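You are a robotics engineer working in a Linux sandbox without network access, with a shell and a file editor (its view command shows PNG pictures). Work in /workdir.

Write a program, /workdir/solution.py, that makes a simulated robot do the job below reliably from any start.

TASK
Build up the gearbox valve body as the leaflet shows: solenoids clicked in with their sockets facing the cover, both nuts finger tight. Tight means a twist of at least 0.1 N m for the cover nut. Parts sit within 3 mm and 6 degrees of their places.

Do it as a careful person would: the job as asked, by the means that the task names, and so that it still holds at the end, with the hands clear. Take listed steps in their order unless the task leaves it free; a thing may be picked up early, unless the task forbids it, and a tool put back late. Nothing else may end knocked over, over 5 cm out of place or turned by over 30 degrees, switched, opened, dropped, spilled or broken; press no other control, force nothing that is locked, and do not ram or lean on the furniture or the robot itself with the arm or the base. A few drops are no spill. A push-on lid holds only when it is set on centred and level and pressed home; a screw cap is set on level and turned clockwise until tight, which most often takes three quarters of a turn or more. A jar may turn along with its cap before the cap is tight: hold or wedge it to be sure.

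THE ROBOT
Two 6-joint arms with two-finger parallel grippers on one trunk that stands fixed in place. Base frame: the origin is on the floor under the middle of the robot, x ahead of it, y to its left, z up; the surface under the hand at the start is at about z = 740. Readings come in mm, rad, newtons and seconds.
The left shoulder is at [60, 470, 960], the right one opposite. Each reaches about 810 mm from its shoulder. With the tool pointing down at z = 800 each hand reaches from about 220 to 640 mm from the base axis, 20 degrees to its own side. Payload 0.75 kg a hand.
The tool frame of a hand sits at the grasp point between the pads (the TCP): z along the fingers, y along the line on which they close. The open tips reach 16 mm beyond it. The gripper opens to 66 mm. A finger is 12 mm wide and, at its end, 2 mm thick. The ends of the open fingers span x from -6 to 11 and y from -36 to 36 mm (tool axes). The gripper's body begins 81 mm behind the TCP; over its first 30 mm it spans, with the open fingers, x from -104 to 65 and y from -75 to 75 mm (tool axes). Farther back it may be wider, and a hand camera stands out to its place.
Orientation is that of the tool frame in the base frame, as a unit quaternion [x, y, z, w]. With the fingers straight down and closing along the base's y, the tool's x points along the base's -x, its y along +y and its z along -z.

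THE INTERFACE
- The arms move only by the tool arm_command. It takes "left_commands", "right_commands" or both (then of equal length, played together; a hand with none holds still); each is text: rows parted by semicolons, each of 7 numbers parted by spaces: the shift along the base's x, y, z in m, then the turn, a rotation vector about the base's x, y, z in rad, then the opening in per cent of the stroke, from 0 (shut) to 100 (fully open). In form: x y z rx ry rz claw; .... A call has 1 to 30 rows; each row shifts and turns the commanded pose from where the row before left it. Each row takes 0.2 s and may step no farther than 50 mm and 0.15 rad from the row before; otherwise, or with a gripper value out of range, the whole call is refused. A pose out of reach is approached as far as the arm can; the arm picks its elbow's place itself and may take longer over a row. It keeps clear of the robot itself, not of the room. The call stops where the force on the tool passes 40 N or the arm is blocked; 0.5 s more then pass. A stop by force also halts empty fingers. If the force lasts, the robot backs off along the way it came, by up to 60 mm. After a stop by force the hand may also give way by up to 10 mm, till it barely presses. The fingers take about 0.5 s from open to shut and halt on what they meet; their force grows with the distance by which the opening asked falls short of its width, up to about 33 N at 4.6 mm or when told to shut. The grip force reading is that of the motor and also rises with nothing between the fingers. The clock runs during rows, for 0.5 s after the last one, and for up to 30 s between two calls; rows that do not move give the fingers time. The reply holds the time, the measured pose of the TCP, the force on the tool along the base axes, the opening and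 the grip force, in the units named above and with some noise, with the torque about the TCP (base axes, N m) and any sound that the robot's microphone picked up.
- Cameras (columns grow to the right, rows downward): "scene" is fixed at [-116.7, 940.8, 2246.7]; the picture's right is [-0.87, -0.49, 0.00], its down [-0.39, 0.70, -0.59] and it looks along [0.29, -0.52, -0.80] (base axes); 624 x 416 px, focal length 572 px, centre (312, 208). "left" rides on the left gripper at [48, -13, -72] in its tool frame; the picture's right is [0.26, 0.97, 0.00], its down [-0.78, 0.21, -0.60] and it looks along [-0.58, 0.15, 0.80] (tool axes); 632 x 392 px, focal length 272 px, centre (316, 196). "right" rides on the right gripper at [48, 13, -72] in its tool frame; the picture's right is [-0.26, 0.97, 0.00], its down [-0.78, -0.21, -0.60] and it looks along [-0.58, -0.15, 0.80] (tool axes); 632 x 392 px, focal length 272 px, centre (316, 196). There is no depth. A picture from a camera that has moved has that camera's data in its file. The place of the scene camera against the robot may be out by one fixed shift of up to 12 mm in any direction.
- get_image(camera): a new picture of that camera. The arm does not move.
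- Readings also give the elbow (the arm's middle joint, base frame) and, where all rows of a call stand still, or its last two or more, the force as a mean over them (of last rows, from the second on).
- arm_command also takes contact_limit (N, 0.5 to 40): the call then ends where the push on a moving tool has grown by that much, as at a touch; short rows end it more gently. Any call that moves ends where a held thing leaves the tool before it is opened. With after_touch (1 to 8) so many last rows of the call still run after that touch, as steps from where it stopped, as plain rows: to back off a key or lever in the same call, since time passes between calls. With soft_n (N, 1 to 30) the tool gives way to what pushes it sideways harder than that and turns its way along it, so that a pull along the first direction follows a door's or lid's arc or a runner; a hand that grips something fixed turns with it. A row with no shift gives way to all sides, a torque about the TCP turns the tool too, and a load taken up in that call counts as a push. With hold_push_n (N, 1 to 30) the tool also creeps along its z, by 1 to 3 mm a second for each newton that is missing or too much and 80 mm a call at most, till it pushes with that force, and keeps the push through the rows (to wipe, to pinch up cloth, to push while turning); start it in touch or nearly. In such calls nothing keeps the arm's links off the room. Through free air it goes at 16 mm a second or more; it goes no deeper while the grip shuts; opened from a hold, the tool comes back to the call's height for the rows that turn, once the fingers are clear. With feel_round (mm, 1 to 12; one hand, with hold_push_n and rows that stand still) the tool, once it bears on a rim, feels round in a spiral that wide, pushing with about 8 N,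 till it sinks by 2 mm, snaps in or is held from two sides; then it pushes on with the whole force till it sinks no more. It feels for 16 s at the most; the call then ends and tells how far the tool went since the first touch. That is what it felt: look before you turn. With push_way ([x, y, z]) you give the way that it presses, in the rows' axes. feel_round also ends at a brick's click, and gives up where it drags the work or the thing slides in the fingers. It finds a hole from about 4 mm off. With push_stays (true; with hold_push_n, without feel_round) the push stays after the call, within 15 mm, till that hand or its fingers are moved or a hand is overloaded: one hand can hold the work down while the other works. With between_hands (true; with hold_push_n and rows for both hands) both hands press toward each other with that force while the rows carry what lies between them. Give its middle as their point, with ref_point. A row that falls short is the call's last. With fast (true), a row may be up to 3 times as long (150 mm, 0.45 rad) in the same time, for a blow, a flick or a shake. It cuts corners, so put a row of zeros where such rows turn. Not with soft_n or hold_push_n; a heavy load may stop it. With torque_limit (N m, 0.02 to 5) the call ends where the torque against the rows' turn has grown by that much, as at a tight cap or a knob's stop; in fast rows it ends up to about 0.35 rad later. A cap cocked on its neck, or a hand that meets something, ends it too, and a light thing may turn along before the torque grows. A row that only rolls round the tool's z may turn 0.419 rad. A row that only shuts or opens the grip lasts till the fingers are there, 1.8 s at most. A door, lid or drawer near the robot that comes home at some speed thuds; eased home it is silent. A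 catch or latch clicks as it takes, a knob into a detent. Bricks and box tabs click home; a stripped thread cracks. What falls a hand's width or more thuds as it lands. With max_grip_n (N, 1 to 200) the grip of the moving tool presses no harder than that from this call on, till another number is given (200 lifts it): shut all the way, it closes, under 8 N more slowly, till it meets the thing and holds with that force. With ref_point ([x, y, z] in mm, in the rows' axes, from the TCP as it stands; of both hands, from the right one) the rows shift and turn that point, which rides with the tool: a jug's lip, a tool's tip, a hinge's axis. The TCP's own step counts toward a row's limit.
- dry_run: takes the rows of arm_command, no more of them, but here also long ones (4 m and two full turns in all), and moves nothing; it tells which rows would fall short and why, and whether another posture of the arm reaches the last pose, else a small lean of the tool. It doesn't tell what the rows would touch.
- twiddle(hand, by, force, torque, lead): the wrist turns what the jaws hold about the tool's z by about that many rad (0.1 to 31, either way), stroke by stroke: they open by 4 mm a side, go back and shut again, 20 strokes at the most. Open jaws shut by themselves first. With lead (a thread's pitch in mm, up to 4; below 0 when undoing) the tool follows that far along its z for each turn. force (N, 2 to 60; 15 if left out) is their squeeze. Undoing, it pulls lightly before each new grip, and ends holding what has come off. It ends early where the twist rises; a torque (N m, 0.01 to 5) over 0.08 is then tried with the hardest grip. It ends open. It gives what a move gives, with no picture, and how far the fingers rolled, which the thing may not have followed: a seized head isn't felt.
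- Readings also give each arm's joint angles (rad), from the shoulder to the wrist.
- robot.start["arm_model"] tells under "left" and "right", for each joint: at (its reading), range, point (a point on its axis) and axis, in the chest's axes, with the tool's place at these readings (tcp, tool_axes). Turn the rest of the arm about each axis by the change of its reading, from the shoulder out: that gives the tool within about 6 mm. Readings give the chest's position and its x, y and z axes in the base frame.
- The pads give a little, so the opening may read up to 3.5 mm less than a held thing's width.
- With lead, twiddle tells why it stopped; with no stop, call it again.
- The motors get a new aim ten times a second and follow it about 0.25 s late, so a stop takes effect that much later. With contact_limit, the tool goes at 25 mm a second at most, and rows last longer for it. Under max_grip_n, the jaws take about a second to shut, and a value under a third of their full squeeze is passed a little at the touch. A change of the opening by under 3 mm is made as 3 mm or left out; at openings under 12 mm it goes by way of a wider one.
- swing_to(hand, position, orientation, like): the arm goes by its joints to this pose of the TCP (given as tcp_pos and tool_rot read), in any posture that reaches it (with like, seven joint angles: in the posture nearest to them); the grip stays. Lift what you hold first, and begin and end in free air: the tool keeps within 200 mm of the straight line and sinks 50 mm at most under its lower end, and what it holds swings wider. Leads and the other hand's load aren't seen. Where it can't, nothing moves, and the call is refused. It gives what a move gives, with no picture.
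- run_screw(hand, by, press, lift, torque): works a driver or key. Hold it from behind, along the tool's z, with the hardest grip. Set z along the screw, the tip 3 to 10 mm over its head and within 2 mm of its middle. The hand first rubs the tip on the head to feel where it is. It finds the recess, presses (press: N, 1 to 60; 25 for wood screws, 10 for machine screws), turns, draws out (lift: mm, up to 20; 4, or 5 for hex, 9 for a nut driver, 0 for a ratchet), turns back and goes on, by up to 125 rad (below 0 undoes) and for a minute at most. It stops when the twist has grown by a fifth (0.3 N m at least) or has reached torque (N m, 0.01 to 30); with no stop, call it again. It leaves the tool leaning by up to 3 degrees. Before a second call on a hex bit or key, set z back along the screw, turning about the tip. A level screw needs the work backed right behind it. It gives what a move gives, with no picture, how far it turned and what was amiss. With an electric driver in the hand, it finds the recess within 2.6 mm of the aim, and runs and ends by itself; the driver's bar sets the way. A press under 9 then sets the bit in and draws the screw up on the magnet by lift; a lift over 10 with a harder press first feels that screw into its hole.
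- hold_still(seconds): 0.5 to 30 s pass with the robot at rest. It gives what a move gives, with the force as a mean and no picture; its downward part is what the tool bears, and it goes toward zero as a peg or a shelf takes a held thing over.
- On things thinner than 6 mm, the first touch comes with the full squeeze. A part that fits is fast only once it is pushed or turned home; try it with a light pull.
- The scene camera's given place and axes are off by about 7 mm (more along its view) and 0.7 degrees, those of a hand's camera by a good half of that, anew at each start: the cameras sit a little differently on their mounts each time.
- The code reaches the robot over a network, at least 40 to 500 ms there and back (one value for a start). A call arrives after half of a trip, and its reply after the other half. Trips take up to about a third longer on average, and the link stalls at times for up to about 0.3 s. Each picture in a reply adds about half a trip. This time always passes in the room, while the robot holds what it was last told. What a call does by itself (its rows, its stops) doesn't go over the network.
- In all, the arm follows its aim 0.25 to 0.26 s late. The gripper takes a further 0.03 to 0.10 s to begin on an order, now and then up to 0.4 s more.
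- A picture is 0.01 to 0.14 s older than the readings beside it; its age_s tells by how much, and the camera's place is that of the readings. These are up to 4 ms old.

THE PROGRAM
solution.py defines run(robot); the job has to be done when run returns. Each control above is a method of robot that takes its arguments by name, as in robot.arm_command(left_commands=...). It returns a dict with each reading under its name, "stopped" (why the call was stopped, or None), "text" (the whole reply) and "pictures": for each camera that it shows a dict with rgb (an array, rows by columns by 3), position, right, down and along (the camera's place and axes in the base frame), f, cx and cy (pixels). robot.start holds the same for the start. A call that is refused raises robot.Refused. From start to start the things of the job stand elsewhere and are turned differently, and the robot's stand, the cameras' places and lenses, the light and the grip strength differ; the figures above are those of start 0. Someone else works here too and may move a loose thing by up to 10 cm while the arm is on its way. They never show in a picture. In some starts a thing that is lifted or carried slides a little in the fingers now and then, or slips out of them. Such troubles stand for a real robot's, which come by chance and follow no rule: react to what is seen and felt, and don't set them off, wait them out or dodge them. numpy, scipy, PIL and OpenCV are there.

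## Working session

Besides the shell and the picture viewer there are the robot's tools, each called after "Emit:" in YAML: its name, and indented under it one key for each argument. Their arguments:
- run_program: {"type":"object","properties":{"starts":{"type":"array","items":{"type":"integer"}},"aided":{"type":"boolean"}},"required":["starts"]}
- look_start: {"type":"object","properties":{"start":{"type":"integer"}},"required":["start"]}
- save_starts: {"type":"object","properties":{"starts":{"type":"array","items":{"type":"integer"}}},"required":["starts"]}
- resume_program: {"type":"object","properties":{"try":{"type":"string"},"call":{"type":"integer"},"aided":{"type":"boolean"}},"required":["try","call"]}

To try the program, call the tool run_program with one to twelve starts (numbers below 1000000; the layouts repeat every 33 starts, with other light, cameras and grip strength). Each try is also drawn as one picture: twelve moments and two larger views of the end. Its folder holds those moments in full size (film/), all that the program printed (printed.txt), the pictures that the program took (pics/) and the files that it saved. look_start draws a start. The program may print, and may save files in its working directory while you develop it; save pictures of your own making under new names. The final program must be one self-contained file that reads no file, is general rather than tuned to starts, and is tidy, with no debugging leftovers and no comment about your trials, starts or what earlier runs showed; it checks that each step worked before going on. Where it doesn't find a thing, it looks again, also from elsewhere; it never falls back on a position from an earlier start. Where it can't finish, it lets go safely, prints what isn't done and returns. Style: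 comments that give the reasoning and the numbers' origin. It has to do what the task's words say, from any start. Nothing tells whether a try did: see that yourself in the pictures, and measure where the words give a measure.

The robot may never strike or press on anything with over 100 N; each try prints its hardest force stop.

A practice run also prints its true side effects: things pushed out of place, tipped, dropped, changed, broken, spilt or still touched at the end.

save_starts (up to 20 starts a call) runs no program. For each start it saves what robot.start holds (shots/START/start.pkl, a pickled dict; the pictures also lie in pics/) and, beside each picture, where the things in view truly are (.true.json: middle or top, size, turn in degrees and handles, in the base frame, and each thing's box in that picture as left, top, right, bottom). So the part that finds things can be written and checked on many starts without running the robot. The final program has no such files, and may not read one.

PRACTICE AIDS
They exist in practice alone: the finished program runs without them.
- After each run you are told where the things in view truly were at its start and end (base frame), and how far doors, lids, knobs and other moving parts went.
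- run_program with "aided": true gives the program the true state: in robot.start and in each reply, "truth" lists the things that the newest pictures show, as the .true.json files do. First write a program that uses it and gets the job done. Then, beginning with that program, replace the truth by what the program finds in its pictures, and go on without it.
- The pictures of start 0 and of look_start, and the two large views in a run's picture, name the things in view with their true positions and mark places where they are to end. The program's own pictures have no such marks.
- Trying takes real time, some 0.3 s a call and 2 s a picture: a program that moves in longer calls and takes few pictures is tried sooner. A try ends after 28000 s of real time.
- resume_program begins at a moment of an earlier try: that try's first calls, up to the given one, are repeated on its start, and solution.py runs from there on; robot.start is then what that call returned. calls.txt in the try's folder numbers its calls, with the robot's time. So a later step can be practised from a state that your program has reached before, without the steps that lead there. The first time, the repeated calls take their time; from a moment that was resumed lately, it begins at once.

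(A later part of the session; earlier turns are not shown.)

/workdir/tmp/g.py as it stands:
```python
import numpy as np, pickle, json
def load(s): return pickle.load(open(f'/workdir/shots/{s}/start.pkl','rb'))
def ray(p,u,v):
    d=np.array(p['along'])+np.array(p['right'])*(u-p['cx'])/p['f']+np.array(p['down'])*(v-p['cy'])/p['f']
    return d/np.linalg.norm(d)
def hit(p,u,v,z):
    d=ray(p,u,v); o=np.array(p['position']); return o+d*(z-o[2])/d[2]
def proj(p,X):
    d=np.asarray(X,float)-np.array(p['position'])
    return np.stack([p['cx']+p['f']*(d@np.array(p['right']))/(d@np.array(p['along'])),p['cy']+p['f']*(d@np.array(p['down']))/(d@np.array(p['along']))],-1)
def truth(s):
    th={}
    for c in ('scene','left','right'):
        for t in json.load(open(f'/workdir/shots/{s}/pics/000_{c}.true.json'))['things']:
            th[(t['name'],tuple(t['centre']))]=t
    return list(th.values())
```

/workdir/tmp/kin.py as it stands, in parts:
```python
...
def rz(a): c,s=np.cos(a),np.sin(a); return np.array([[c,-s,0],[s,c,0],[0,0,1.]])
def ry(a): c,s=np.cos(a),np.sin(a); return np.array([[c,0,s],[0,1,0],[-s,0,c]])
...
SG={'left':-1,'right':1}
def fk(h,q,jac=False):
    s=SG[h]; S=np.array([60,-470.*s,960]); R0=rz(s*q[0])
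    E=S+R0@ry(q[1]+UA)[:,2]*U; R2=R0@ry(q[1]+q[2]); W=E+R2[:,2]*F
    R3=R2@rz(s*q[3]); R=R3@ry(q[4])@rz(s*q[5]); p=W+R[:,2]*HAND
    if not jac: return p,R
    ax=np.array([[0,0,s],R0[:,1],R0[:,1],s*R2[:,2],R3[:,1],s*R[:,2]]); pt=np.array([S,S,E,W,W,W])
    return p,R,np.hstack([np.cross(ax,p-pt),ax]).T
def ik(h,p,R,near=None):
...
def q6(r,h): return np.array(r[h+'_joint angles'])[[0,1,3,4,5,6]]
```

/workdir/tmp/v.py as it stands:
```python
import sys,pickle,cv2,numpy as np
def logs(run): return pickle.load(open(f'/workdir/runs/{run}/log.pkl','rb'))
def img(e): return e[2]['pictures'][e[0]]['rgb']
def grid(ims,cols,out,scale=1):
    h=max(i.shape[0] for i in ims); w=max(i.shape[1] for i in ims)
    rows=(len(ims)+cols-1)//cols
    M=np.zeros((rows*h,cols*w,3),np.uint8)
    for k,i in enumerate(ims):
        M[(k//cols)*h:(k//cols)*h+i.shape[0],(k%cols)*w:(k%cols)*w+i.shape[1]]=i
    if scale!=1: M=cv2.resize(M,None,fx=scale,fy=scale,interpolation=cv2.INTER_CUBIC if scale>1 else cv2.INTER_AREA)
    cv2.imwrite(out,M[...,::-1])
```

```bash
cd /workdir/tmp; sed -i 's/^U,UA,F,HAND=.*/U,UA,F,HAND=305.85,0.19595,300.,199.7/' kin.py; cat > det.py <<'E'
import numpy as np, cv2
from g import *
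HOLES=np.array([[49.5,105-42*i,8.3] for i in range(6)]+[[-34.7,75-40*i,16] for i in range(3)]+[[0,-80,7.2],[0,-115,7.2],[-49.7,-76,5.9],[-49.7,-120,5.9]])
def rect(p,z,x0,x1,y0,y1,s):
    xs=np.arange(x0,x1,1/s); ys=np.arange(y0,y1,1/s)
    X,Y=np.meshgrid(xs,ys,indexing='ij')
    uv=proj(p,np.stack([X,Y,np.full_like(X,z)],-1)).astype(np.float32)-.5
    return cv2.remap(p['rgb'],uv[...,0],uv[...,1],cv2.INTER_LINEAR)
def find_body(p):
    x0,y0,s=250,-350,.5
    im=rect(p,790,x0,750,y0,450,s)[...,2].astype(np.float32); im=np.log(im+25)
    best=None
    for yaw in np.radians(np.arange(-20,21,2.)):
        c,sn=np.cos(yaw),np.sin(yaw); g=np.arange(-160,160.1,1/s); X,Y=np.meshgrid(g[30:-30],g,indexing='ij'); x=c*X+sn*Y; y=-sn*X+c*Y
        d=np.hypot(x[...,None]-HOLES[:,0],y[...,None]-HOLES[:,1])
        K=((d>HOLES[:,2]+2)&(d<HOLES[:,2]+8)).astype(np.float32); K/=K.sum((0,1)); K2=(d<HOLES[:,2]).astype(np.float32); K2/=K2.sum((0,1))
        r=cv2.filter2D(im,-1,(K-K2).sum(2)/13); i=np.unravel_index(r.argmax(),r.shape)
        if best is None or r[i]>best[0]: best=(r[i],x0+i[0]/s,y0+i[1]/s,np.degrees(yaw))
    return best
if __name__=='__main__':
    for s in range(33):
        d=load(s); print(s,*[np.round(find_body(d['pictures'][c]),2).tolist() for c in ('scene','left','right')])
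E
python3 det.py
```

```text
0 [0.91, 470.0, 108.0, 0.0] [0.57, 484.0, 84.0, 0.0] [0.24, 252.0, 24.0, -14.0]
1 [0.81, 496.0, 82.0, 0.0] [0.59, 476.0, 78.0, 2.0] [0.3, 472.0, 58.0, 2.0]
2 [0.86, 502.0, 110.0, 0.0] [0.85, 494.0, 78.0, 0.0] [0.24, 252.0, 36.0, -14.0]
3 [1.14, 490.0, 62.0, -2.0] [0.76, 472.0, 30.0, -2.0] [0.29, 526.0, 92.0, 6.0]
4 [0.96, 500.0, 70.0, 0.0] [0.84, 506.0, 114.0, -2.0] [0.7, 482.0, 70.0, 0.0]
5 [0.67, 504.0, 86.0, 0.0] [0.83, 504.0, 88.0, 0.0] [0.63, 486.0, 68.0, 0.0]
6 [0.87, 514.0, 58.0, 0.0] [0.83, 488.0, 76.0, 2.0] [0.25, 252.0, 18.0, -14.0]
7 [0.73, 478.0, -22.0, 0.0] [0.52, 510.0, -36.0, 4.0] [0.64, 480.0, -36.0, 0.0]
8 [0.79, 468.0, 76.0, 0.0] [0.68, 486.0, 66.0, 0.0] [0.27, 470.0, 68.0, 0.0]
9 [0.68, 518.0, 64.0, 0.0] [0.79, 496.0, 106.0, 0.0] [0.43, 490.0, 78.0, 0.0]
10 [1.27, 502.0, 80.0, 0.0] [0.62, 472.0, 66.0, 2.0] [0.61, 454.0, 66.0, 0.0]
11 [1.11, 468.0, 84.0, 0.0] [0.76, 508.0, 76.0, -2.0] [0.41, 476.0, 88.0, 4.0]
12 [0.85, 514.0, -30.0, 0.0] [0.41, 458.0, -24.0, 4.0] [0.45, 516.0, -24.0, -2.0]
13 [1.15, 480.0, 86.0, 0.0] [1.24, 498.0, 80.0, 2.0] [0.29, 484.0, 74.0, -2.0]
14 [1.05, 488.0, 76.0, 0.0] [0.85, 516.0, 96.0, -8.0] [0.4, 476.0, 104.0, 0.0]
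15 [1.3, 490.0, 50.0, 0.0] [0.62, 502.0, 70.0, 6.0] [0.64, 500.0, 70.0, 0.0]
16 [0.2, 600.0, 118.0, -2.0] [0.62, 488.0, 82.0, -2.0] [0.3, 488.0, 52.0, 2.0]
17 [0.89, 490.0, 90.0, 2.0] [0.82, 500.0, 88.0, 2.0] [0.32, 488.0, 104.0, 0.0]
18 [0.16, 260.0, -204.0, 20.0] [0.62, 450.0, 128.0, 10.0] [0.19, 374.0, -220.0, -14.0]
19 [0.73, 480.0, -44.0, 0.0] [0.63, 490.0, -30.0, -2.0] [0.74, 494.0, -18.0, 0.0]
20 [0.7, 502.0, 14.0, 0.0] [0.77, 502.0, -12.0, 0.0] [0.66, 498.0, 8.0, -2.0]
21 [0.69, 484.0, 70.0, -2.0] [0.75, 484.0, 84.0, 2.0] [0.27, 252.0, 14.0, -14.0]
22 [0.2, 522.0, 68.0, -16.0] [0.64, 494.0, 82.0, 2.0] [0.35, 502.0, 76.0, 0.0]
23 [0.92, 498.0, -34.0, 0.0] [0.7, 482.0, -32.0, 2.0] [0.24, 276.0, -38.0, -14.0]
24 [0.21, 476.0, 82.0, 0.0] [0.74, 504.0, 82.0, 0.0] [0.29, 526.0, 74.0, -2.0]
25 [0.18, 486.0, -90.0, -14.0] [0.64, 496.0, 78.0, -6.0] [0.59, 484.0, 64.0, 2.0]
26 [1.31, 488.0, 60.0, 0.0] [0.76, 494.0, 100.0, -2.0] [0.45, 506.0, 72.0, 0.0]
27 [0.91, 520.0, -6.0, 0.0] [0.69, 480.0, -20.0, 4.0] [0.86, 476.0, -14.0, 2.0]
28 [1.01, 498.0, 92.0, 0.0] [1.01, 508.0, 92.0, 6.0] [0.26, 482.0, 74.0, 8.0]
29 [1.34, 500.0, 66.0, 0.0] [0.53, 448.0, 74.0, 0.0] [0.32, 510.0, 66.0, -6.0]
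30 [0.77, 498.0, -50.0, 0.0] [0.61, 516.0, -24.0, -4.0] [0.65, 490.0, -10.0, 0.0]
31 [0.18, 418.0, 420.0, -8.0] [0.85, 462.0, 54.0, 4.0] [0.24, 252.0, -154.0, -14.0]
32 [1.16, 480.0, 94.0, 0.0] [0.79, 478.0, 84.0, -2.0] [0.35, 512.0, 82.0, -2.0]
```

```bash
cd /workdir; (cat tmp/kin.py; cat <<'E'
import pickle,cv2
np.set_printoptions(suppress=True,linewidth=200,precision=3)
DOWN=np.diag([-1.,1.,-1.])
SH={'left':np.array([60,470,960.]),'right':np.array([60,-470,960.])}
def tool(az,tilt,roll=0): return rz(np.radians(az))@ry(-np.radians(tilt))@DOWN@rz(np.radians(roll))
def azim(h,p): return np.degrees(np.arctan2(p[1]-SH[h][1],p[0]-SH[h][0]))
class A:
    def __init__(s,robot):
        s.r=robot; s.last=robot.start; s.log=[]; s.o={'left':100,'right':100}
        s.qc={h:q6(s.last,h) for h in s.o}
    def goq(s,h,q,o=None,still=2,**k):
        if o is None: o=s.o[h]
        s.o[h]=o; q0=s.qc[h]
        for n in range(1,200):
            P=[fk(h,q0+(q-q0)*i/n) for i in range(n+1)]
            rows=[np.r_[(b[0]-a[0])/1000,Rot.from_matrix(b[1]@a[1].T).as_rotvec()] for a,b in zip(P,P[1:])]
            if max(max(np.linalg.norm(r[:3])/.048,np.linalg.norm(r[3:])/.145) for r in rows)<1: break
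        rows=[' '.join('%.6f'%v for v in [*r,o]) for r in rows+[np.zeros(6)]*still]
        for i in range(0,len(rows),30):
            s.last=s.r.arm_command(**{h+'_commands':';'.join(rows[i:i+30])},**k)
            x=[l for l in s.last['text'].split('\n') if not l.startswith(('t:','left_','right_','chest','left joints','right joints'))]
            if x: print('NOTE',x)
        s.qc[h]=q
        s.log.append(('move',h,s.last,q.copy()))
    def move(s,h,p,R,**k):
        q=ik(h,np.array(p,float),R); s.goq(h,q,**k)
    def pic(s,c,tag=''):
        r=s.r.get_image(camera=c); s.log.append((c,tag,r,{k:v for k,v in s.last.items() if k!='pictures'})); return r['pictures'][c]
    def save(s): pickle.dump((s.log),open('log.pkl','wb'))
E
) > tmp/ex2.py; (cat tmp/ex2.py; sed -n '/^def ray/,/^def truth/p' tmp/g.py | head -n -1; sed -n '/^HOLES/,/^if __name__/p' tmp/det.py | head -n -1; cat <<'E'
def run(robot):
    a=A(robot); rng=np.random.default_rng(1)
    park={'left':[300,380,1020],'right':[300,-380,1020]}
    a.move('right',park['right'],tool(20,0))
    a.move('left',[440,130,960],tool(-10,0))
    a.pic('left','open'); a.goq('left',a.qc['left'],o=0)
    b=find_body(a.pic('left','shut')); print(b); B=np.array([b[1],b[2],790])
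    for h in ('left','right'):
        n=0
        while n<22:
            far=n>=14
            p=B+[rng.uniform(-90,70),rng.uniform(-150,150),rng.uniform(85,150)]
            if far: p=np.array([rng.uniform(350,640),-SG[h]*rng.uniform(200,420),rng.uniform(880,930)])
            t=rng.uniform(-5,35); az=azim(h,p)+rng.uniform(-40,40); roll=rng.uniform(-30,30) if n<9 else rng.uniform(-140,140)
            R=tool(az,t,roll); q=ik(h,p,R)
            if q is None or q[2]<.45 or q[4]<.35 or abs(q[5])>2.7 or abs(q[3])>1.2: continue
            c=p+R@[48,13*SG[h],-72]; d=B-c; d/=np.linalg.norm(d); al=R@[-.45,-.12*SG[h],.88]
            if d@al<(.9 if not far else .85): continue
            if (p+R@[-104,0,-81])[0]>680: continue
            a.move(h,p,R,o=(0,45,100)[n%3],still=4); a.pic(h,'cal'); n+=1
        # press on the table
        for p0,t in (([345,B[1]-SG[h]*0-(40 if B[1]>40 else -20),0],0),):
            p0=np.array(p0,float); R=tool(azim(h,p0),15)
            a.move(h,p0+[0,0,900],R,o=0); a.move(h,p0+[0,0,790],R)
            z=790
            for i in range(25):
                z-=5; a.move(h,p0+[0,0,z],R,still=3); a.log[-1]=('press',)+a.log[-1][1:]
                print(h,z,a.last[h+'_tcp_pos'],a.last[h+'_wrist_force'],a.last[h+'_moment'])
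                if a.last[h+'_wrist_force'][2]>22: break
            for d in ([5,0],[10,0],[0,0],[-5,0],[-10,0],[0,0],[0,8],[0,16],[0,0],[0,-8],[0,-16],[0,0]):
                a.move(h,p0+[*d,z],R,still=3); a.log[-1]=('press',)+a.log[-1][1:]
                print(h,d,a.last[h+'_tcp_pos'],a.last[h+'_wrist_force'],a.last[h+'_moment'])
            for i in range(8):
                z+=8; a.move(h,p0+[0,0,z],R,still=3); a.log[-1]=('press',)+a.log[-1][1:]
            a.move(h,p0+[0,0,900],R)
        a.move(h,park[h],tool(azim(h,park[h]),0))
        if h=='left': a.move('right',[400,-130,960],tool(10,0))
    a.save()
E
) > solution.py
```

```text
(no output)
```

Emit:
run_program:
  starts: [0,7,14,18]

```text
start 0: the program ran to its end; ended at 230 s after 162 calls; force stops 2, the hardest at 40 N; side effects: none; picture: runs/007_start0/film.png
truly, at the start (base frame, mm): accumulator piston middle [607.0, -87.0, 752.0], turned -97.0 degrees; coil spring middle [381.0, -180.0, 762.0], turned -59.0 degrees; accumulator piston middle [589.0, -137.0, 752.0], turned -99.0 degrees; coil spring middle [408.0, -223.0, 762.0], turned -59.0 degrees; accumulator piston middle [580.0, -229.0, 752.0], turned -61.0 degrees; coil spring middle [355.0, -137.0, 762.0], turned -59.0 degrees; oil screen middle [305.0, -151.0, 766.0], turned -59.0 degrees; oil screen middle [326.0, -185.0, 766.0], turned -59.0 degrees; feed pipe middle [361.0, -242.0, 772.0], turned -59.0 degrees; accumulator cover middle [609.0, 335.0, 755.0], turned -104.0 degrees; shift solenoid middle [415.0, 468.0, 781.0], turned -59.0 degrees; shift solenoid middle [442.0, 425.0, 781.0], turned -59.0 degrees; shift solenoid middle [468.0, 383.0, 781.0], turned -59.0 degrees; shift solenoid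 middle [361.0, 435.0, 781.0], turned -59.0 degrees; shift solenoid middle [387.0, 392.0, 781.0], turned -59.0 degrees; shift solenoid middle [413.0, 349.0, 781.0], turned -59.0 degrees
truly, at the end (base frame, mm): accumulator piston middle [607.0, -87.0, 752.0], turned -97.0 degrees; coil spring middle [381.0, -180.0, 762.0], turned -59.0 degrees; accumulator piston middle [589.0, -137.0, 752.0], turned -99.0 degrees; coil spring middle [408.0, -223.0, 762.0], turned -59.0 degrees; accumulator piston middle [580.0, -229.0, 752.0], turned -61.0 degrees; coil spring middle [355.0, -137.0, 762.0], turned -59.0 degrees; oil screen middle [305.0, -151.0, 766.0], turned -59.0 degrees; oil screen middle [326.0, -185.0, 766.0], turned -59.0 degrees; feed pipe middle [361.0, -242.0, 772.0], turned -59.0 degrees; accumulator cover middle [609.0, 335.0, 755.0], turned -104.0 degrees; shift solenoid middle [415.0, 468.0, 781.0], turned -59.0 degrees; shift solenoid middle [442.0, 425.0, 781.0], turned -59.0 degrees; shift solenoid middle [468.0, 383.0, 781.0], turned -59.0 degrees; shift solenoid middle [361.0, 435.0, 781.0], turned -59.0 degrees; shift solenoid middle [387.0, 392.0, 781.0], turned -59.0 degrees; shift solenoid middle [413.0, 349.0, 781.0], turned -59.0 degrees
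TE ['stops so far: 1, the hardest at 40 N']
right 755 [343.3, 43.9, 756.7] [-1.2, -1.7, 3.2] [-0.19, 0.07, 0.01]
NOTE ['stops so far: 1, the hardest at 40 N']
right 750 [343.5, 44.1, 756.6] [-4.2, -7.4, 11.5] [-0.27, 0.1, 0.03]
NOTE ['stops so far: 1, the hardest at 40 N']
right 745 [344.0, 44.7, 756.4] [-5.6, -10.1, 16.9] [-0.36, 0.17, 0.01]
NOTE ['stops so far: 1, the hardest at 40 N']
right 740 [344.4, 45.9, 756.1] [-8.0, -14.2, 23.4] [-0.49, 0.25, 0.02]
NOTE ['stops so far: 1, the hardest at 40 N']
right [5, 0] [344.6, 46.1, 756.1] [-13.3, -22.3, 26.6] [-0.28, 0.11, -0.03]
NOTE ['stops so far: 2, the hardest at 40 N', 'stopped in row 3 (right hand): the force on the tool passed its limit at 40 N (the readings are from after the stop); the commanded pose is now the measured one']
right [10, 0] [343.0, 49.1, 756.1] [2.9, 4.1, 2.7] [-0.12, 0.07, 0.03]
NOTE ['stops so far: 2, the hardest at 40 N']
right [0, 0] [341.4, 47.6, 756.4] [6.2, 8.7, 1.1] [-0.05, 0.07, -0.01]
NOTE ['stops so far: 2, the hardest at 40 N']
right [-5, 0] [339.4, 46.1, 756.3] [3.9, 4.5, 1.6] [0.15, -0.08, -0.01]
NOTE ['stops so far: 2, the hardest at 40 N']
right [-10, 0] [336.5, 44.7, 756.4] [6.5, 6.3, 1.6] [-0.07, 0.05, -0.02]
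NOTE ['stops so far: 2, the hardest at 40 N']
right [0, 0] [335.9, 45.3, 758.1] [-2.2, -4.7, 1.0] [0.14, -0.11, 0.04]
NOTE ['stops so far: 2, the hardest at 40 N']
right [0, 8] [337.0, 53.1, 760.3] [-2.9, -6.9, 1.1] [0.1, -0.08, 0.02]
NOTE ['stops so far: 2, the hardest at 40 N']
right [0, 16] [336.3, 61.7, 760.0] [-3.6, -7.3, 1.5] [0.14, -0.03, 0.0]
NOTE ['stops so far: 2, the hardest at 40 N']
right [0, 0] [332.9, 51.4, 756.3] [3.5, 8.9, 2.2] [-0.08, 0.05, 0.0]
NOTE ['stops so far: 2, the hardest at 40 N']
right [0, -8] [332.0, 44.2, 756.3] [3.6, 9.5, 2.5] [-0.06, 0.03, 0.02]
NOTE ['stops so far: 2, the hardest at 40 N']
right [0, -16] [331.3, 36.8, 756.1] [4.3, 8.7, 1.1] [-0.1, -0.02, 0.02]
NOTE ['stops so far: 2, the hardest at 40 N']
right [0, 0] [337.2, 45.6, 760.5] [-3.2, -6.1, 0.7] [0.15, -0.04, 0.03]
NOTE ['stops so far: 2, the hardest at 40 N']
NOTE ['stops so far: 2, the hardest at 40 N']
NOTE ['stops so far: 2, the hardest at 40 N']
NOTE ['stops so far: 2, the hardest at 40 N']
NOTE ['stops so far: 2, the hardest at 40 N']
NOTE ['stops so far: 2, the hardest at 40 N']
NOTE ['stops so far: 2, the hardest at 40 N']
NOTE ['stops so far: 2, the hardest at 40 N']
NOTE ['stops so far: 2, the hardest at 40 N']
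NOTE ['stops so far: 2, the hardest at 40 N']

start 7: the program ran to its end; ended at 238 s after 162 calls; force stops 2, the hardest at 40 N; side effects: none; picture: runs/007_start7/film.png
truly, at the start (base frame, mm): accumulator piston middle [514.0, -257.0, 752.0], turned -97.0 degrees; coil spring middle [402.0, -297.0, 762.0], turned -65.0 degrees; accumulator piston middle [572.0, -229.0, 752.0], turned -76.0 degrees; coil spring middle [422.0, -343.0, 762.0], turned -65.0 degrees; accumulator piston middle [701.0, -271.0, 752.0], turned -69.0 degrees; coil spring middle [381.0, -252.0, 762.0], turned -65.0 degrees; oil screen middle [329.0, -259.0, 766.0], turned -65.0 degrees; oil screen middle [346.0, -296.0, 766.0], turned -65.0 degrees; feed pipe middle [374.0, -356.0, 772.0], turned -65.0 degrees; accumulator cover middle [669.0, 131.0, 755.0], turned -80.0 degrees; shift solenoid middle [474.0, 302.0, 781.0], turned -119.0 degrees; shift solenoid middle [449.0, 258.0, 781.0], turned -119.0 degrees; shift solenoid middle [425.0, 215.0, 781.0], turned -119.0 degrees; shift solenoid middle [418.0, 333.0, 781.0], turned -119.0 degrees; shift solenoid middle [393.0, 289.0, 781.0], turned -119.0 degrees; shift solenoid middle [369.0, 246.0, 781.0], turned -119.0 degrees
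truly, at the end (base frame, mm): accumulator piston middle [514.0, -257.0, 752.0], turned -97.0 degrees; coil spring middle [402.0, -297.0, 762.0], turned -65.0 degrees; accumulator piston middle [572.0, -229.0, 752.0], turned -76.0 degrees; coil spring middle [422.0, -343.0, 762.0], turned -65.0 degrees; accumulator piston middle [701.0, -271.0, 752.0], turned -69.0 degrees; coil spring middle [381.0, -252.0, 762.0], turned -65.0 degrees; oil screen middle [329.0, -259.0, 766.0], turned -65.0 degrees; oil screen middle [346.0, -296.0, 766.0], turned -65.0 degrees; feed pipe middle [374.0, -356.0, 772.0], turned -65.0 degrees; accumulator cover middle [669.0, 131.0, 755.0], turned -80.0 degrees; shift solenoid middle [474.0, 302.0, 781.0], turned -119.0 degrees; shift solenoid middle [449.0, 258.0, 781.0], turned -119.0 degrees; shift solenoid middle [425.0, 215.0, 781.0], turned -119.0 degrees; shift solenoid middle [393.0, 289.0, 781.0], turned -119.0 degrees; shift solenoid middle [369.0, 246.0, 781.0], turned -119.0 degrees; cover nut middle [676.0, -216.0, 746.0], turned -74.0 degrees
ar: 1, the hardest at 40 N']
right 760 [343.9, -25.4, 759.5] [-0.8, -1.3, 1.6] [-0.07, 0.03, 0.0]
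NOTE ['stops so far: 1, the hardest at 40 N']
right 755 [344.1, -25.1, 755.4] [-0.8, -0.7, 2.4] [-0.11, 0.04, 0.0]
NOTE ['stops so far: 1, the hardest at 40 N']
right 750 [344.2, -25.0, 755.4] [-5.0, -8.1, 12.2] [-0.25, 0.09, -0.01]
NOTE ['stops so far: 1, the hardest at 40 N']
right 745 [344.3, -24.9, 755.3] [-9.6, -15.0, 23.3] [-0.36, 0.22, 0.0]
NOTE ['stops so far: 1, the hardest at 40 N']
right [5, 0] [344.4, -24.7, 755.3] [-13.9, -20.0, 25.6] [-0.26, 0.14, -0.05]
NOTE ['stops so far: 2, the hardest at 40 N', 'stopped in row 3 (right hand): the force on the tool passed its limit at 40 N (the readings are from after the stop); the commanded pose is now the measured one']
right [10, 0] [343.7, -23.2, 755.3] [2.0, 1.3, -0.6] [-0.06, 0.08, -0.02]
NOTE ['stops so far: 2, the hardest at 40 N']
right [0, 0] [342.6, -24.7, 755.2] [4.9, 3.6, 0.3] [0.1, -0.12, 0.02]
NOTE ['stops so far: 2, the hardest at 40 N']
right [-5, 0] [340.1, -25.5, 755.2] [6.6, 5.0, 1.3] [-0.1, 0.02, 0.03]
NOTE ['stops so far: 2, the hardest at 40 N']
right [-10, 0] [335.8, -26.6, 755.3] [6.6, 5.3, 1.5] [-0.08, 0.02, 0.03]
NOTE ['stops so far: 2, the hardest at 40 N']
right [0, 0] [334.6, -26.4, 756.0] [-2.4, -3.8, 0.0] [0.07, -0.05, 0.02]
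NOTE ['stops so far: 2, the hardest at 40 N']
right [0, 8] [335.0, -17.9, 758.6] [-3.2, -4.2, 2.1] [0.1, -0.04, -0.03]
NOTE ['stops so far: 2, the hardest at 40 N']
right [0, 16] [335.3, -10.1, 758.5] [-2.8, -4.4, 2.1] [0.04, -0.02, 0.02]
NOTE ['stops so far: 2, the hardest at 40 N']
right [0, 0] [332.2, -18.6, 755.4] [2.8, 7.2, 0.5] [-0.06, 0.05, 0.03]
NOTE ['stops so far: 2, the hardest at 40 N']
right [0, -8] [331.4, -27.0, 755.3] [2.9, 6.7, 1.6] [-0.08, 0.04, 0.07]
NOTE ['stops so far: 2, the hardest at 40 N']
right [0, -16] [330.8, -35.1, 755.3] [3.5, 7.5, 0.9] [-0.08, 0.04, -0.01]
NOTE ['stops so far: 2, the hardest at 40 N']
right [0, 0] [334.6, -26.3, 758.3] [-1.8, -4.9, 1.2] [0.13, -0.04, -0.02]
NOTE ['stops so far: 2, the hardest at 40 N']
NOTE ['stops so far: 2, the hardest at 40 N']
NOTE ['stops so far: 2, the hardest at 40 N']
NOTE ['stops so far: 2, the hardest at 40 N']
NOTE ['stops so far: 2, the hardest at 40 N']
NOTE ['stops so far: 2, the hardest at 40 N']
NOTE ['stops so far: 2, the hardest at 40 N']
NOTE ['stops so far: 2, the hardest at 40 N']
NOTE ['stops so far: 2, the hardest at 40 N']
NOTE ['stops so far: 2, the hardest at 40 N']

start 14: the program ran to its end; ended at 231 s after 162 calls; force stops 2, the hardest at 40 N; side effects: none; picture: runs/007_start14/film.png
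truly, at the start (base frame, mm): accumulator piston middle [572.0, -104.0, 752.0], turned -123.0 degrees; coil spring middle [453.0, -242.0, 762.0], turned -118.0 degrees; accumulator piston middle [564.0, -202.0, 752.0], turned -112.0 degrees; coil spring middle [430.0, -286.0, 762.0], turned -118.0 degrees; accumulator piston middle [615.0, -299.0, 752.0], turned -74.0 degrees; coil spring middle [476.0, -198.0, 762.0], turned -118.0 degrees; oil screen middle [439.0, -161.0, 766.0], turned -118.0 degrees; oil screen middle [420.0, -197.0, 766.0], turned -118.0 degrees; feed pipe middle [389.0, -256.0, 772.0], turned -118.0 degrees; accumulator cover middle [597.0, 334.0, 755.0], turned -84.0 degrees; shift solenoid middle [420.0, 369.0, 781.0], turned -108.0 degrees; shift solenoid middle [404.0, 321.0, 781.0], turned -108.0 degrees; shift solenoid middle [389.0, 274.0, 781.0], turned -108.0 degrees; shift solenoid middle [359.0, 389.0, 781.0], turned -108.0 degrees; shift solenoid middle [344.0, 341.0, 781.0], turned -108.0 degrees; shift solenoid middle [328.0, 294.0, 781.0], turned -108.0 degrees
truly, at the end (base frame, mm): accumulator piston middle [572.0, -104.0, 752.0], turned -123.0 degrees; coil spring middle [453.0, -242.0, 762.0], turned -118.0 degrees; coil spring middle [430.0, -286.0, 762.0], turned -118.0 degrees; oil screen middle [439.0, -161.0, 766.0], turned -118.0 degrees; oil screen middle [420.0, -197.0, 766.0], turned -118.0 degrees; feed pipe middle [389.0, -256.0, 772.0], turned -118.0 degrees; accumulator cover middle [597.0, 334.0, 755.0], turned -84.0 degrees; shift solenoid middle [420.0, 369.0, 781.0], turned -108.0 degrees; shift solenoid middle [404.0, 321.0, 781.0], turned -108.0 degrees; shift solenoid middle [389.0, 274.0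, 781.0], turned -108.0 degrees; shift solenoid middle [359.0, 389.0, 781.0], turned -108.0 degrees; shift solenoid middle [344.0, 341.0, 781.0], turned -108.0 degrees; shift solenoid middle [328.0, 294.0, 781.0], turned -108.0 degrees; cover nut middle [635.0, -147.0, 746.0], turned -78.0 degrees; cover nut middle [706.0, -217.0, 746.0], turned -114.0 degrees; solenoid holder middle [378.0, 330.0, 755.0], turned -108.0 degrees
02]
NOTE ['stops so far: 1, the hardest at 40 N']
right 760 [344.3, 66.3, 761.9] [-1.2, -3.4, 6.7] [-0.2, 0.1, 0.02]
NOTE ['stops so far: 1, the hardest at 40 N']
right 755 [344.4, 66.5, 761.8] [-2.8, -6.5, 14.9] [-0.37, 0.22, -0.01]
NOTE ['stops so far: 1, the hardest at 40 N']
right 750 [344.4, 66.5, 761.8] [-6.4, -11.3, 19.7] [-0.46, 0.25, -0.01]
NOTE ['stops so far: 1, the hardest at 40 N']
right 745 [344.5, 66.6, 761.7] [-9.6, -19.2, 26.2] [-0.59, 0.35, 0.02]
NOTE ['stops so far: 2, the hardest at 40 N', 'stopped in row 2 (right hand): the force on the tool passed its limit at 40 N (the readings are from after the stop); the commanded pose is now the measured one']
right [5, 0] [347.2, 65.9, 762.1] [0.8, 1.5, 5.6] [-0.17, 0.15, -0.02]
NOTE ['stops so far: 2, the hardest at 40 N']
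right [10, 0] [348.0, 67.4, 764.1] [-3.9, -6.6, 0.7] [0.11, -0.1, -0.01]
NOTE ['stops so far: 2, the hardest at 40 N']
right [0, 0] [347.4, 66.4, 762.1] [6.6, 9.7, 1.9] [-0.09, 0.07, -0.02]
NOTE ['stops so far: 2, the hardest at 40 N']
right [-5, 0] [345.1, 64.5, 762.2] [6.9, 8.5, 2.1] [-0.08, 0.06, 0.0]
NOTE ['stops so far: 2, the hardest at 40 N']
right [-10, 0] [342.5, 63.4, 762.2] [6.6, 8.5, 2.0] [-0.05, 0.06, 0.0]
NOTE ['stops so far: 2, the hardest at 40 N']
right [0, 0] [339.3, 66.2, 765.1] [-4.1, -6.8, 0.0] [0.1, -0.1, -0.02]
NOTE ['stops so far: 2, the hardest at 40 N']
right [0, 8] [341.1, 73.9, 765.2] [-4.2, -7.9, 0.6] [0.12, -0.03, 0.02]
NOTE ['stops so far: 2, the hardest at 40 N']
right [0, 16] [340.0, 82.2, 765.1] [-3.5, -8.0, 2.0] [0.14, -0.01, 0.02]
NOTE ['stops so far: 2, the hardest at 40 N']
right [0, 0] [336.9, 72.2, 762.1] [4.3, 9.5, 1.5] [-0.1, 0.04, 0.0]
NOTE ['stops so far: 2, the hardest at 40 N']
right [0, -8] [335.7, 64.0, 761.8] [3.7, 9.9, 1.3] [-0.07, 0.04, -0.01]
NOTE ['stops so far: 2, the hardest at 40 N']
right [0, -16] [335.0, 56.5, 762.0] [3.6, 9.9, 1.4] [-0.1, 0.02, 0.01]
NOTE ['stops so far: 2, the hardest at 40 N']
right [0, 0] [340.5, 65.5, 765.4] [-3.2, -6.6, 1.1] [0.11, -0.03, 0.04]
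NOTE ['stops so far: 2, the hardest at 40 N']
NOTE ['stops so far: 2, the hardest at 40 N']
NOTE ['stops so far: 2, the hardest at 40 N']
NOTE ['stops so far: 2, the hardest at 40 N']
NOTE ['stops so far: 2, the hardest at 40 N']
NOTE ['stops so far: 2, the hardest at 40 N']
NOTE ['stops so far: 2, the hardest at 40 N']
NOTE ['stops so far: 2, the hardest at 40 N']
NOTE ['stops so far: 2, the hardest at 40 N']
NOTE ['stops so far: 2, the hardest at 40 N']

start 18: the program ran to its end; ended at 276 s after 162 calls; force stops 2, the hardest at 40 N; side effects: none; picture: runs/007_start18/film.png
truly, at the start (base frame, mm): accumulator piston middle [488.0, -132.0, 752.0], turned -74.0 degrees; coil spring middle [375.0, -194.0, 762.0], turned -70.0 degrees; accumulator piston middle [481.0, -250.0, 752.0], turned -102.0 degrees; coil spring middle [392.0, -241.0, 762.0], turned -70.0 degrees; accumulator piston middle [461.0, -311.0, 752.0], turned -108.0 degrees; coil spring middle [358.0, -147.0, 762.0], turned -70.0 degrees; oil screen middle [306.0, -149.0, 766.0], turned -70.0 degrees; oil screen middle [320.0, -187.0, 766.0], turned -70.0 degrees; feed pipe middle [342.0, -250.0, 772.0], turned -70.0 degrees; accumulator cover middle [527.0, 346.0, 755.0], turned -79.0 degrees; shift solenoid middle [358.0, 437.0, 781.0], turned -53.0 degrees; shift solenoid middle [388.0, 397.0, 781.0], turned -53.0 degrees; shift solenoid middle [418.0, 357.0, 781.0], turned -53.0 degrees; shift solenoid middle [307.0, 399.0, 781.0], turned -53.0 degrees; shift solenoid middle [337.0, 359.0, 781.0], turned -53.0 degrees; shift solenoid middle [366.0, 319.0, 781.0], turned -53.0 degrees
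truly, at the end (base frame, mm): accumulator piston middle [488.0, -132.0, 752.0], turned -74.0 degrees; coil spring middle [375.0, -194.0, 762.0], turned -70.0 degrees; accumulator piston middle [481.0, -250.0, 752.0], turned -102.0 degrees; coil spring middle [392.0, -241.0, 762.0], turned -70.0 degrees; accumulator piston middle [461.0, -311.0, 752.0], turned -108.0 degrees; coil spring middle [358.0, -147.0, 762.0], turned -70.0 degrees; oil screen middle [306.0, -149.0, 766.0], turned -70.0 degrees; oil screen middle [320.0, -187.0, 766.0], turned -70.0 degrees; feed pipe middle [342.0, -250.0, 772.0], turned -70.0 degrees; accumulator cover middle [527.0, 346.0, 755.0], turned -79.0 degrees; shift solenoid middle [358.0, 437.0, 781.0], turned -53.0 degrees; shift solenoid middle [388.0, 397.0, 781.0], turned -53.0 degrees; shift solenoid middle [418.0, 357.0, 781.0], turned -53.0 degrees; shift solenoid middle [307.0, 399.0, 781.0], turned -53.0 degrees; shift solenoid middle [337.0, 359.0, 781.0], turned -53.0 degrees; shift solenoid middle [366.0, 319.0, 781.0], turned -53.0 degrees
]
NOTE ['stops so far: 1, the hardest at 40 N']
right 755 [347.7, 51.2, 759.2] [-0.5, -1.6, 6.6] [-0.24, 0.1, 0.01]
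NOTE ['stops so far: 1, the hardest at 40 N']
right 750 [347.8, 51.2, 759.1] [-3.8, -5.8, 12.9] [-0.35, 0.13, 0.01]
NOTE ['stops so far: 1, the hardest at 40 N']
right 745 [347.9, 51.3, 759.0] [-8.2, -11.9, 20.6] [-0.53, 0.24, 0.02]
NOTE ['stops so far: 1, the hardest at 40 N']
right 740 [347.9, 51.4, 759.0] [-9.0, -17.3, 25.9] [-0.65, 0.35, 0.03]
NOTE ['stops so far: 2, the hardest at 40 N', 'stopped in row 3 (right hand): the force on the tool passed its limit at 40 N (the readings are from after the stop); the commanded pose is now the measured one']
right [5, 0] [346.7, 53.0, 759.4] [1.4, 2.6, 0.5] [-0.01, 0.09, 0.01]
NOTE ['stops so far: 2, the hardest at 40 N']
right [10, 0] [351.5, 50.1, 760.1] [-4.0, -6.4, 0.8] [0.14, -0.07, 0.02]
NOTE ['stops so far: 2, the hardest at 40 N']
right [0, 0] [350.1, 50.7, 759.5] [4.3, 5.8, 3.5] [-0.18, 0.09, 0.01]
NOTE ['stops so far: 2, the hardest at 40 N']
right [-5, 0] [348.5, 49.8, 759.5] [6.4, 8.6, 0.8] [-0.09, 0.04, 0.05]
NOTE ['stops so far: 2, the hardest at 40 N']
right [-10, 0] [345.3, 48.6, 759.5] [6.4, 8.1, 2.0] [-0.1, 0.03, 0.01]
NOTE ['stops so far: 2, the hardest at 40 N']
right [0, 0] [344.3, 49.9, 762.0] [-3.4, -6.5, 0.3] [0.16, -0.1, 0.01]
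NOTE ['stops so far: 2, the hardest at 40 N']
right [0, 8] [343.8, 57.5, 762.5] [-4.9, -7.7, 1.8] [0.13, -0.06, 0.0]
NOTE ['stops so far: 2, the hardest at 40 N']
right [0, 16] [343.6, 66.6, 762.6] [-4.9, -7.9, 0.8] [0.12, -0.04, -0.02]
NOTE ['stops so far: 2, the hardest at 40 N']
right [0, 0] [340.5, 57.3, 759.3] [4.7, 8.9, 2.4] [-0.12, 0.06, 0.01]
NOTE ['stops so far: 2, the hardest at 40 N']
right [0, -8] [339.7, 50.0, 759.2] [4.0, 9.5, 0.4] [-0.09, 0.03, -0.01]
NOTE ['stops so far: 2, the hardest at 40 N']
right [0, -16] [339.0, 41.0, 759.4] [4.1, 9.1, 1.1] [-0.08, 0.04, 0.02]
NOTE ['stops so far: 2, the hardest at 40 N']
right [0, 0] [344.9, 50.8, 763.7] [-3.2, -6.2, 1.4] [0.19, -0.06, -0.03]
NOTE ['stops so far: 2, the hardest at 40 N']
NOTE ['stops so far: 2, the hardest at 40 N']
NOTE ['stops so far: 2, the hardest at 40 N']
NOTE ['stops so far: 2, the hardest at 40 N']
NOTE ['stops so far: 2, the hardest at 40 N']
NOTE ['stops so far: 2, the hardest at 40 N']
NOTE ['stops so far: 2, the hardest at 40 N']
NOTE ['stops so far: 2, the hardest at 40 N']
NOTE ['stops so far: 2, the hardest at 40 N']
NOTE ['stops so far: 2, the hardest at 40 N']
```

```bash
cd /workdir/tmp; cat > an2.py <<'E'
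from kin import *; from v import *
np.set_printoptions(suppress=True,linewidth=200,precision=3)
for run in ('007_start0','007_start7','007_start14','007_start18'):
    L=logs(run)
    for h in ('left','right'):
        X=[];T=[]
        for e in L:
            if e[0]=='press' and e[1]==h:
                if e[2]['stopped']: break
                q=q6(e[2],h); J=fk(h,q,True)[2]
                T.append(J[:3].T@np.array(e[2][h+'_wrist_force'])/1000+J[3:].T@np.array(e[2][h+'_moment'])); X.append(e[3]-q)
        X=np.array(X);T=np.array(T)
        if run=='007_start0':
            for x,t in zip(X,T): print((x*1000).round(0),t.round(2))
        # free moves: cmd - read by direction
        D=[];E=[];prev=None;TT=[]
        for e in L:
            if e[0]=='press' and e[1]==h: break
            if e[0]=='move' and e[1]==h:
                q=q6(e[2],h)
                J=fk(h,q,True)[2]
                if prev is not None: D.append(e[3]-prev);E.append(e[3]-q);TT.append(J[:3].T@np.array(e[2][h+'_wrist_force'])/1000+J[3:].T@np.array(e[2][h+'_moment']))
                prev=e[3]
        D=np.array(D);E=np.array(E)*1000;TT=np.array(TT); o=[]
        for j in range(6):
            a=E[D[:,j]>.05,j];b=E[D[:,j]<-.05,j]; o.append('w%.1f b%.1f s%.1f t%.2f'%((a.mean()-b.mean())/2,(a.mean()+b.mean())/2,(a.std()+b.std())/2,(TT[D[:,j]>.05,j].mean()-TT[D[:,j]<-.05,j].mean())/2))
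        print(run[4:],h,' | '.join(o))
E
python3 an2.py; python3 - <<'E'
from v import *
L=logs('007_start14'); P=[e for e in L if e[0] in('left','right')]
grid([img(P[i])[::-1,::-1] for i in (0,1,3,24,25,26)],3,'a.png')
E
```

```text
[  5.  12.  -6. -37.  -8.  38.] [ 0.06 -0.43 -0.1  -0.02  0.13 -0.03]
[  5.  14.  -6. -37.  -7.  38.] [ 0.21 -0.77 -0.46  0.03  0.01 -0.03]
[  5.  12.  -5. -38.  -8.  38.] [-0.12 -0.75 -0.61 -0.06 -0.12 -0.02]
[  5.  12.  -5. -38.  -8.  40.] [ 0.51 -0.72 -0.39  0.06  0.02 -0.02]
[  5.  13.  -5. -38.  -9.  40.] [ 0.02 -1.08 -0.71 -0.03 -0.07 -0.02]
[  5.  15.  -7. -40.  -7.  42.] [ 0.26 -1.04 -1.05  0.03 -0.3  -0.02]
[  5.  14.  -8. -40.  -8.  42.] [-0.2  -0.55 -0.11 -0.09  0.13 -0.02]
[  5.  22.  -9. -40. -11.  44.] [ 0.43 -3.65 -0.55  0.09  0.63  0.  ]
[  5.  31. -10. -42. -21.  44.] [-0.12 -7.19 -0.13 -0.    1.78  0.03]
[  5.  44. -13. -42. -27.  45.] [ -0.05 -12.37  -0.81  -0.03   2.64  -0.02]
start0 left w-1.4 b5.2 s3.3 t0.07 | w10.1 b-12.4 s9.4 t0.12 | w-0.7 b9.0 s15.2 t-1.44 | w-0.6 b-16.2 s15.2 t-0.03 | w-4.0 b-22.4 s19.1 t0.74 | w0.2 b14.5 s13.1 t-0.01
[  2.  -1.   9. -17. -13.  16.] [-0.1  -1.39 -1.12  0.   -0.35  0.01]
[  2.  -2.  10. -17. -16.  16.] [-0.1  -0.69 -0.05 -0.02  0.29  0.02]
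[  2.  -2.  11. -17. -16.  16.] [-0.01 -0.38 -0.07 -0.02  0.16 -0.02]
[  2.  -0.  11. -17. -15.  16.] [-0.14 -0.64 -0.6  -0.12 -0.16 -0.07]
[  2.   0.   7. -17. -12.  16.] [-0.29 -1.31 -0.95 -0.09 -0.24 -0.02]
[  2.  -0.   6. -17. -14.  16.] [-0.06 -1.28 -0.62 -0.05  0.01 -0.03]
[  2.   0.   6. -17. -16.  16.] [ 0.15 -1.26 -0.1   0.    0.44 -0.01]
[  2.  10.   5. -17. -24.  16.] [ 0.09 -4.73 -0.42 -0.03  1.36 -0.04]
[  2.  20.   3. -17. -26.  16.] [ 0.03 -7.19 -0.99 -0.01  1.76 -0.01]
[  2.  30.   2. -19. -30.  16.] [ 0.11 -9.92 -1.3   0.02  2.48 -0.02]
[ -5.  34. -11. -20. -28.  13.] [  0.48 -10.05   0.74   0.12   3.96   0.02]
start0 right w1.1 b0.4 s4.9 t-0.08 | w10.7 b-19.8 s6.8 t0.13 | w3.9 b14.3 s8.6 t-1.63 | w4.7 b-1.1 s17.7 t-0.03 | w1.1 b-25.5 s10.8 t0.63 | w8.3 b-1.8 s17.7 t0.01
start7 left w0.4 b6.8 s5.3 t0.08 | w9.1 b-7.6 s10.9 t0.05 | w1.4 b10.8 s21.0 t-1.41 | w1.3 b-17.1 s14.8 t0.02 | w-3.8 b-30.7 s25.5 t0.79 | w1.8 b11.5 s19.0 t-0.00
start7 right w-0.1 b4.0 s2.4 t0.07 | w10.2 b-17.6 s7.8 t0.06 | w2.8 b10.8 s14.8 t-1.45 | w3.3 b-14.4 s8.8 t-0.03 | w-2.1 b-16.2 s17.0 t0.50 | w4.7 b6.8 s10.3 t-0.00
start14 left w-0.9 b6.1 s4.3 t0.02 | w8.7 b-3.7 s9.5 t0.11 | w1.8 b4.6 s15.0 t-1.47 | w2.7 b-17.2 s18.2 t-0.05 | w0.3 b-27.4 s19.8 t0.62 | w2.9 b16.9 s18.9 t-0.00
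start14 right w1.6 b2.0 s3.0 t0.06 | w8.9 b-23.9 s10.4 t0.03 | w2.2 b19.3 s12.6 t-1.44 | w7.5 b-7.8 s7.3 t-0.00 | w2.3 b-22.8 s11.9 t0.70 | w5.8 b0.0 s10.0 t0.01
start18 left w-1.6 b7.0 s4.2 t-0.05 | w9.8 b-9.0 s9.8 t0.10 | w2.8 b6.8 s17.6 t-1.66 | w0.8 b-15.8 s15.2 t-0.01 | w0.6 b-26.3 s22.2 t0.87 | w-2.1 b13.6 s14.7 t0.00
start18 right w1.3 b7.4 s3.8 t0.04 | w10.6 b-26.9 s12.4 t0.15 | w0.4 b26.7 s19.9 t-1.37 | w5.5 b-1.7 s10.8 t-0.02 | w-0.6 b-29.2 s15.6 t0.80 | w4.4 b0.5 s11.4 t-0.00
```

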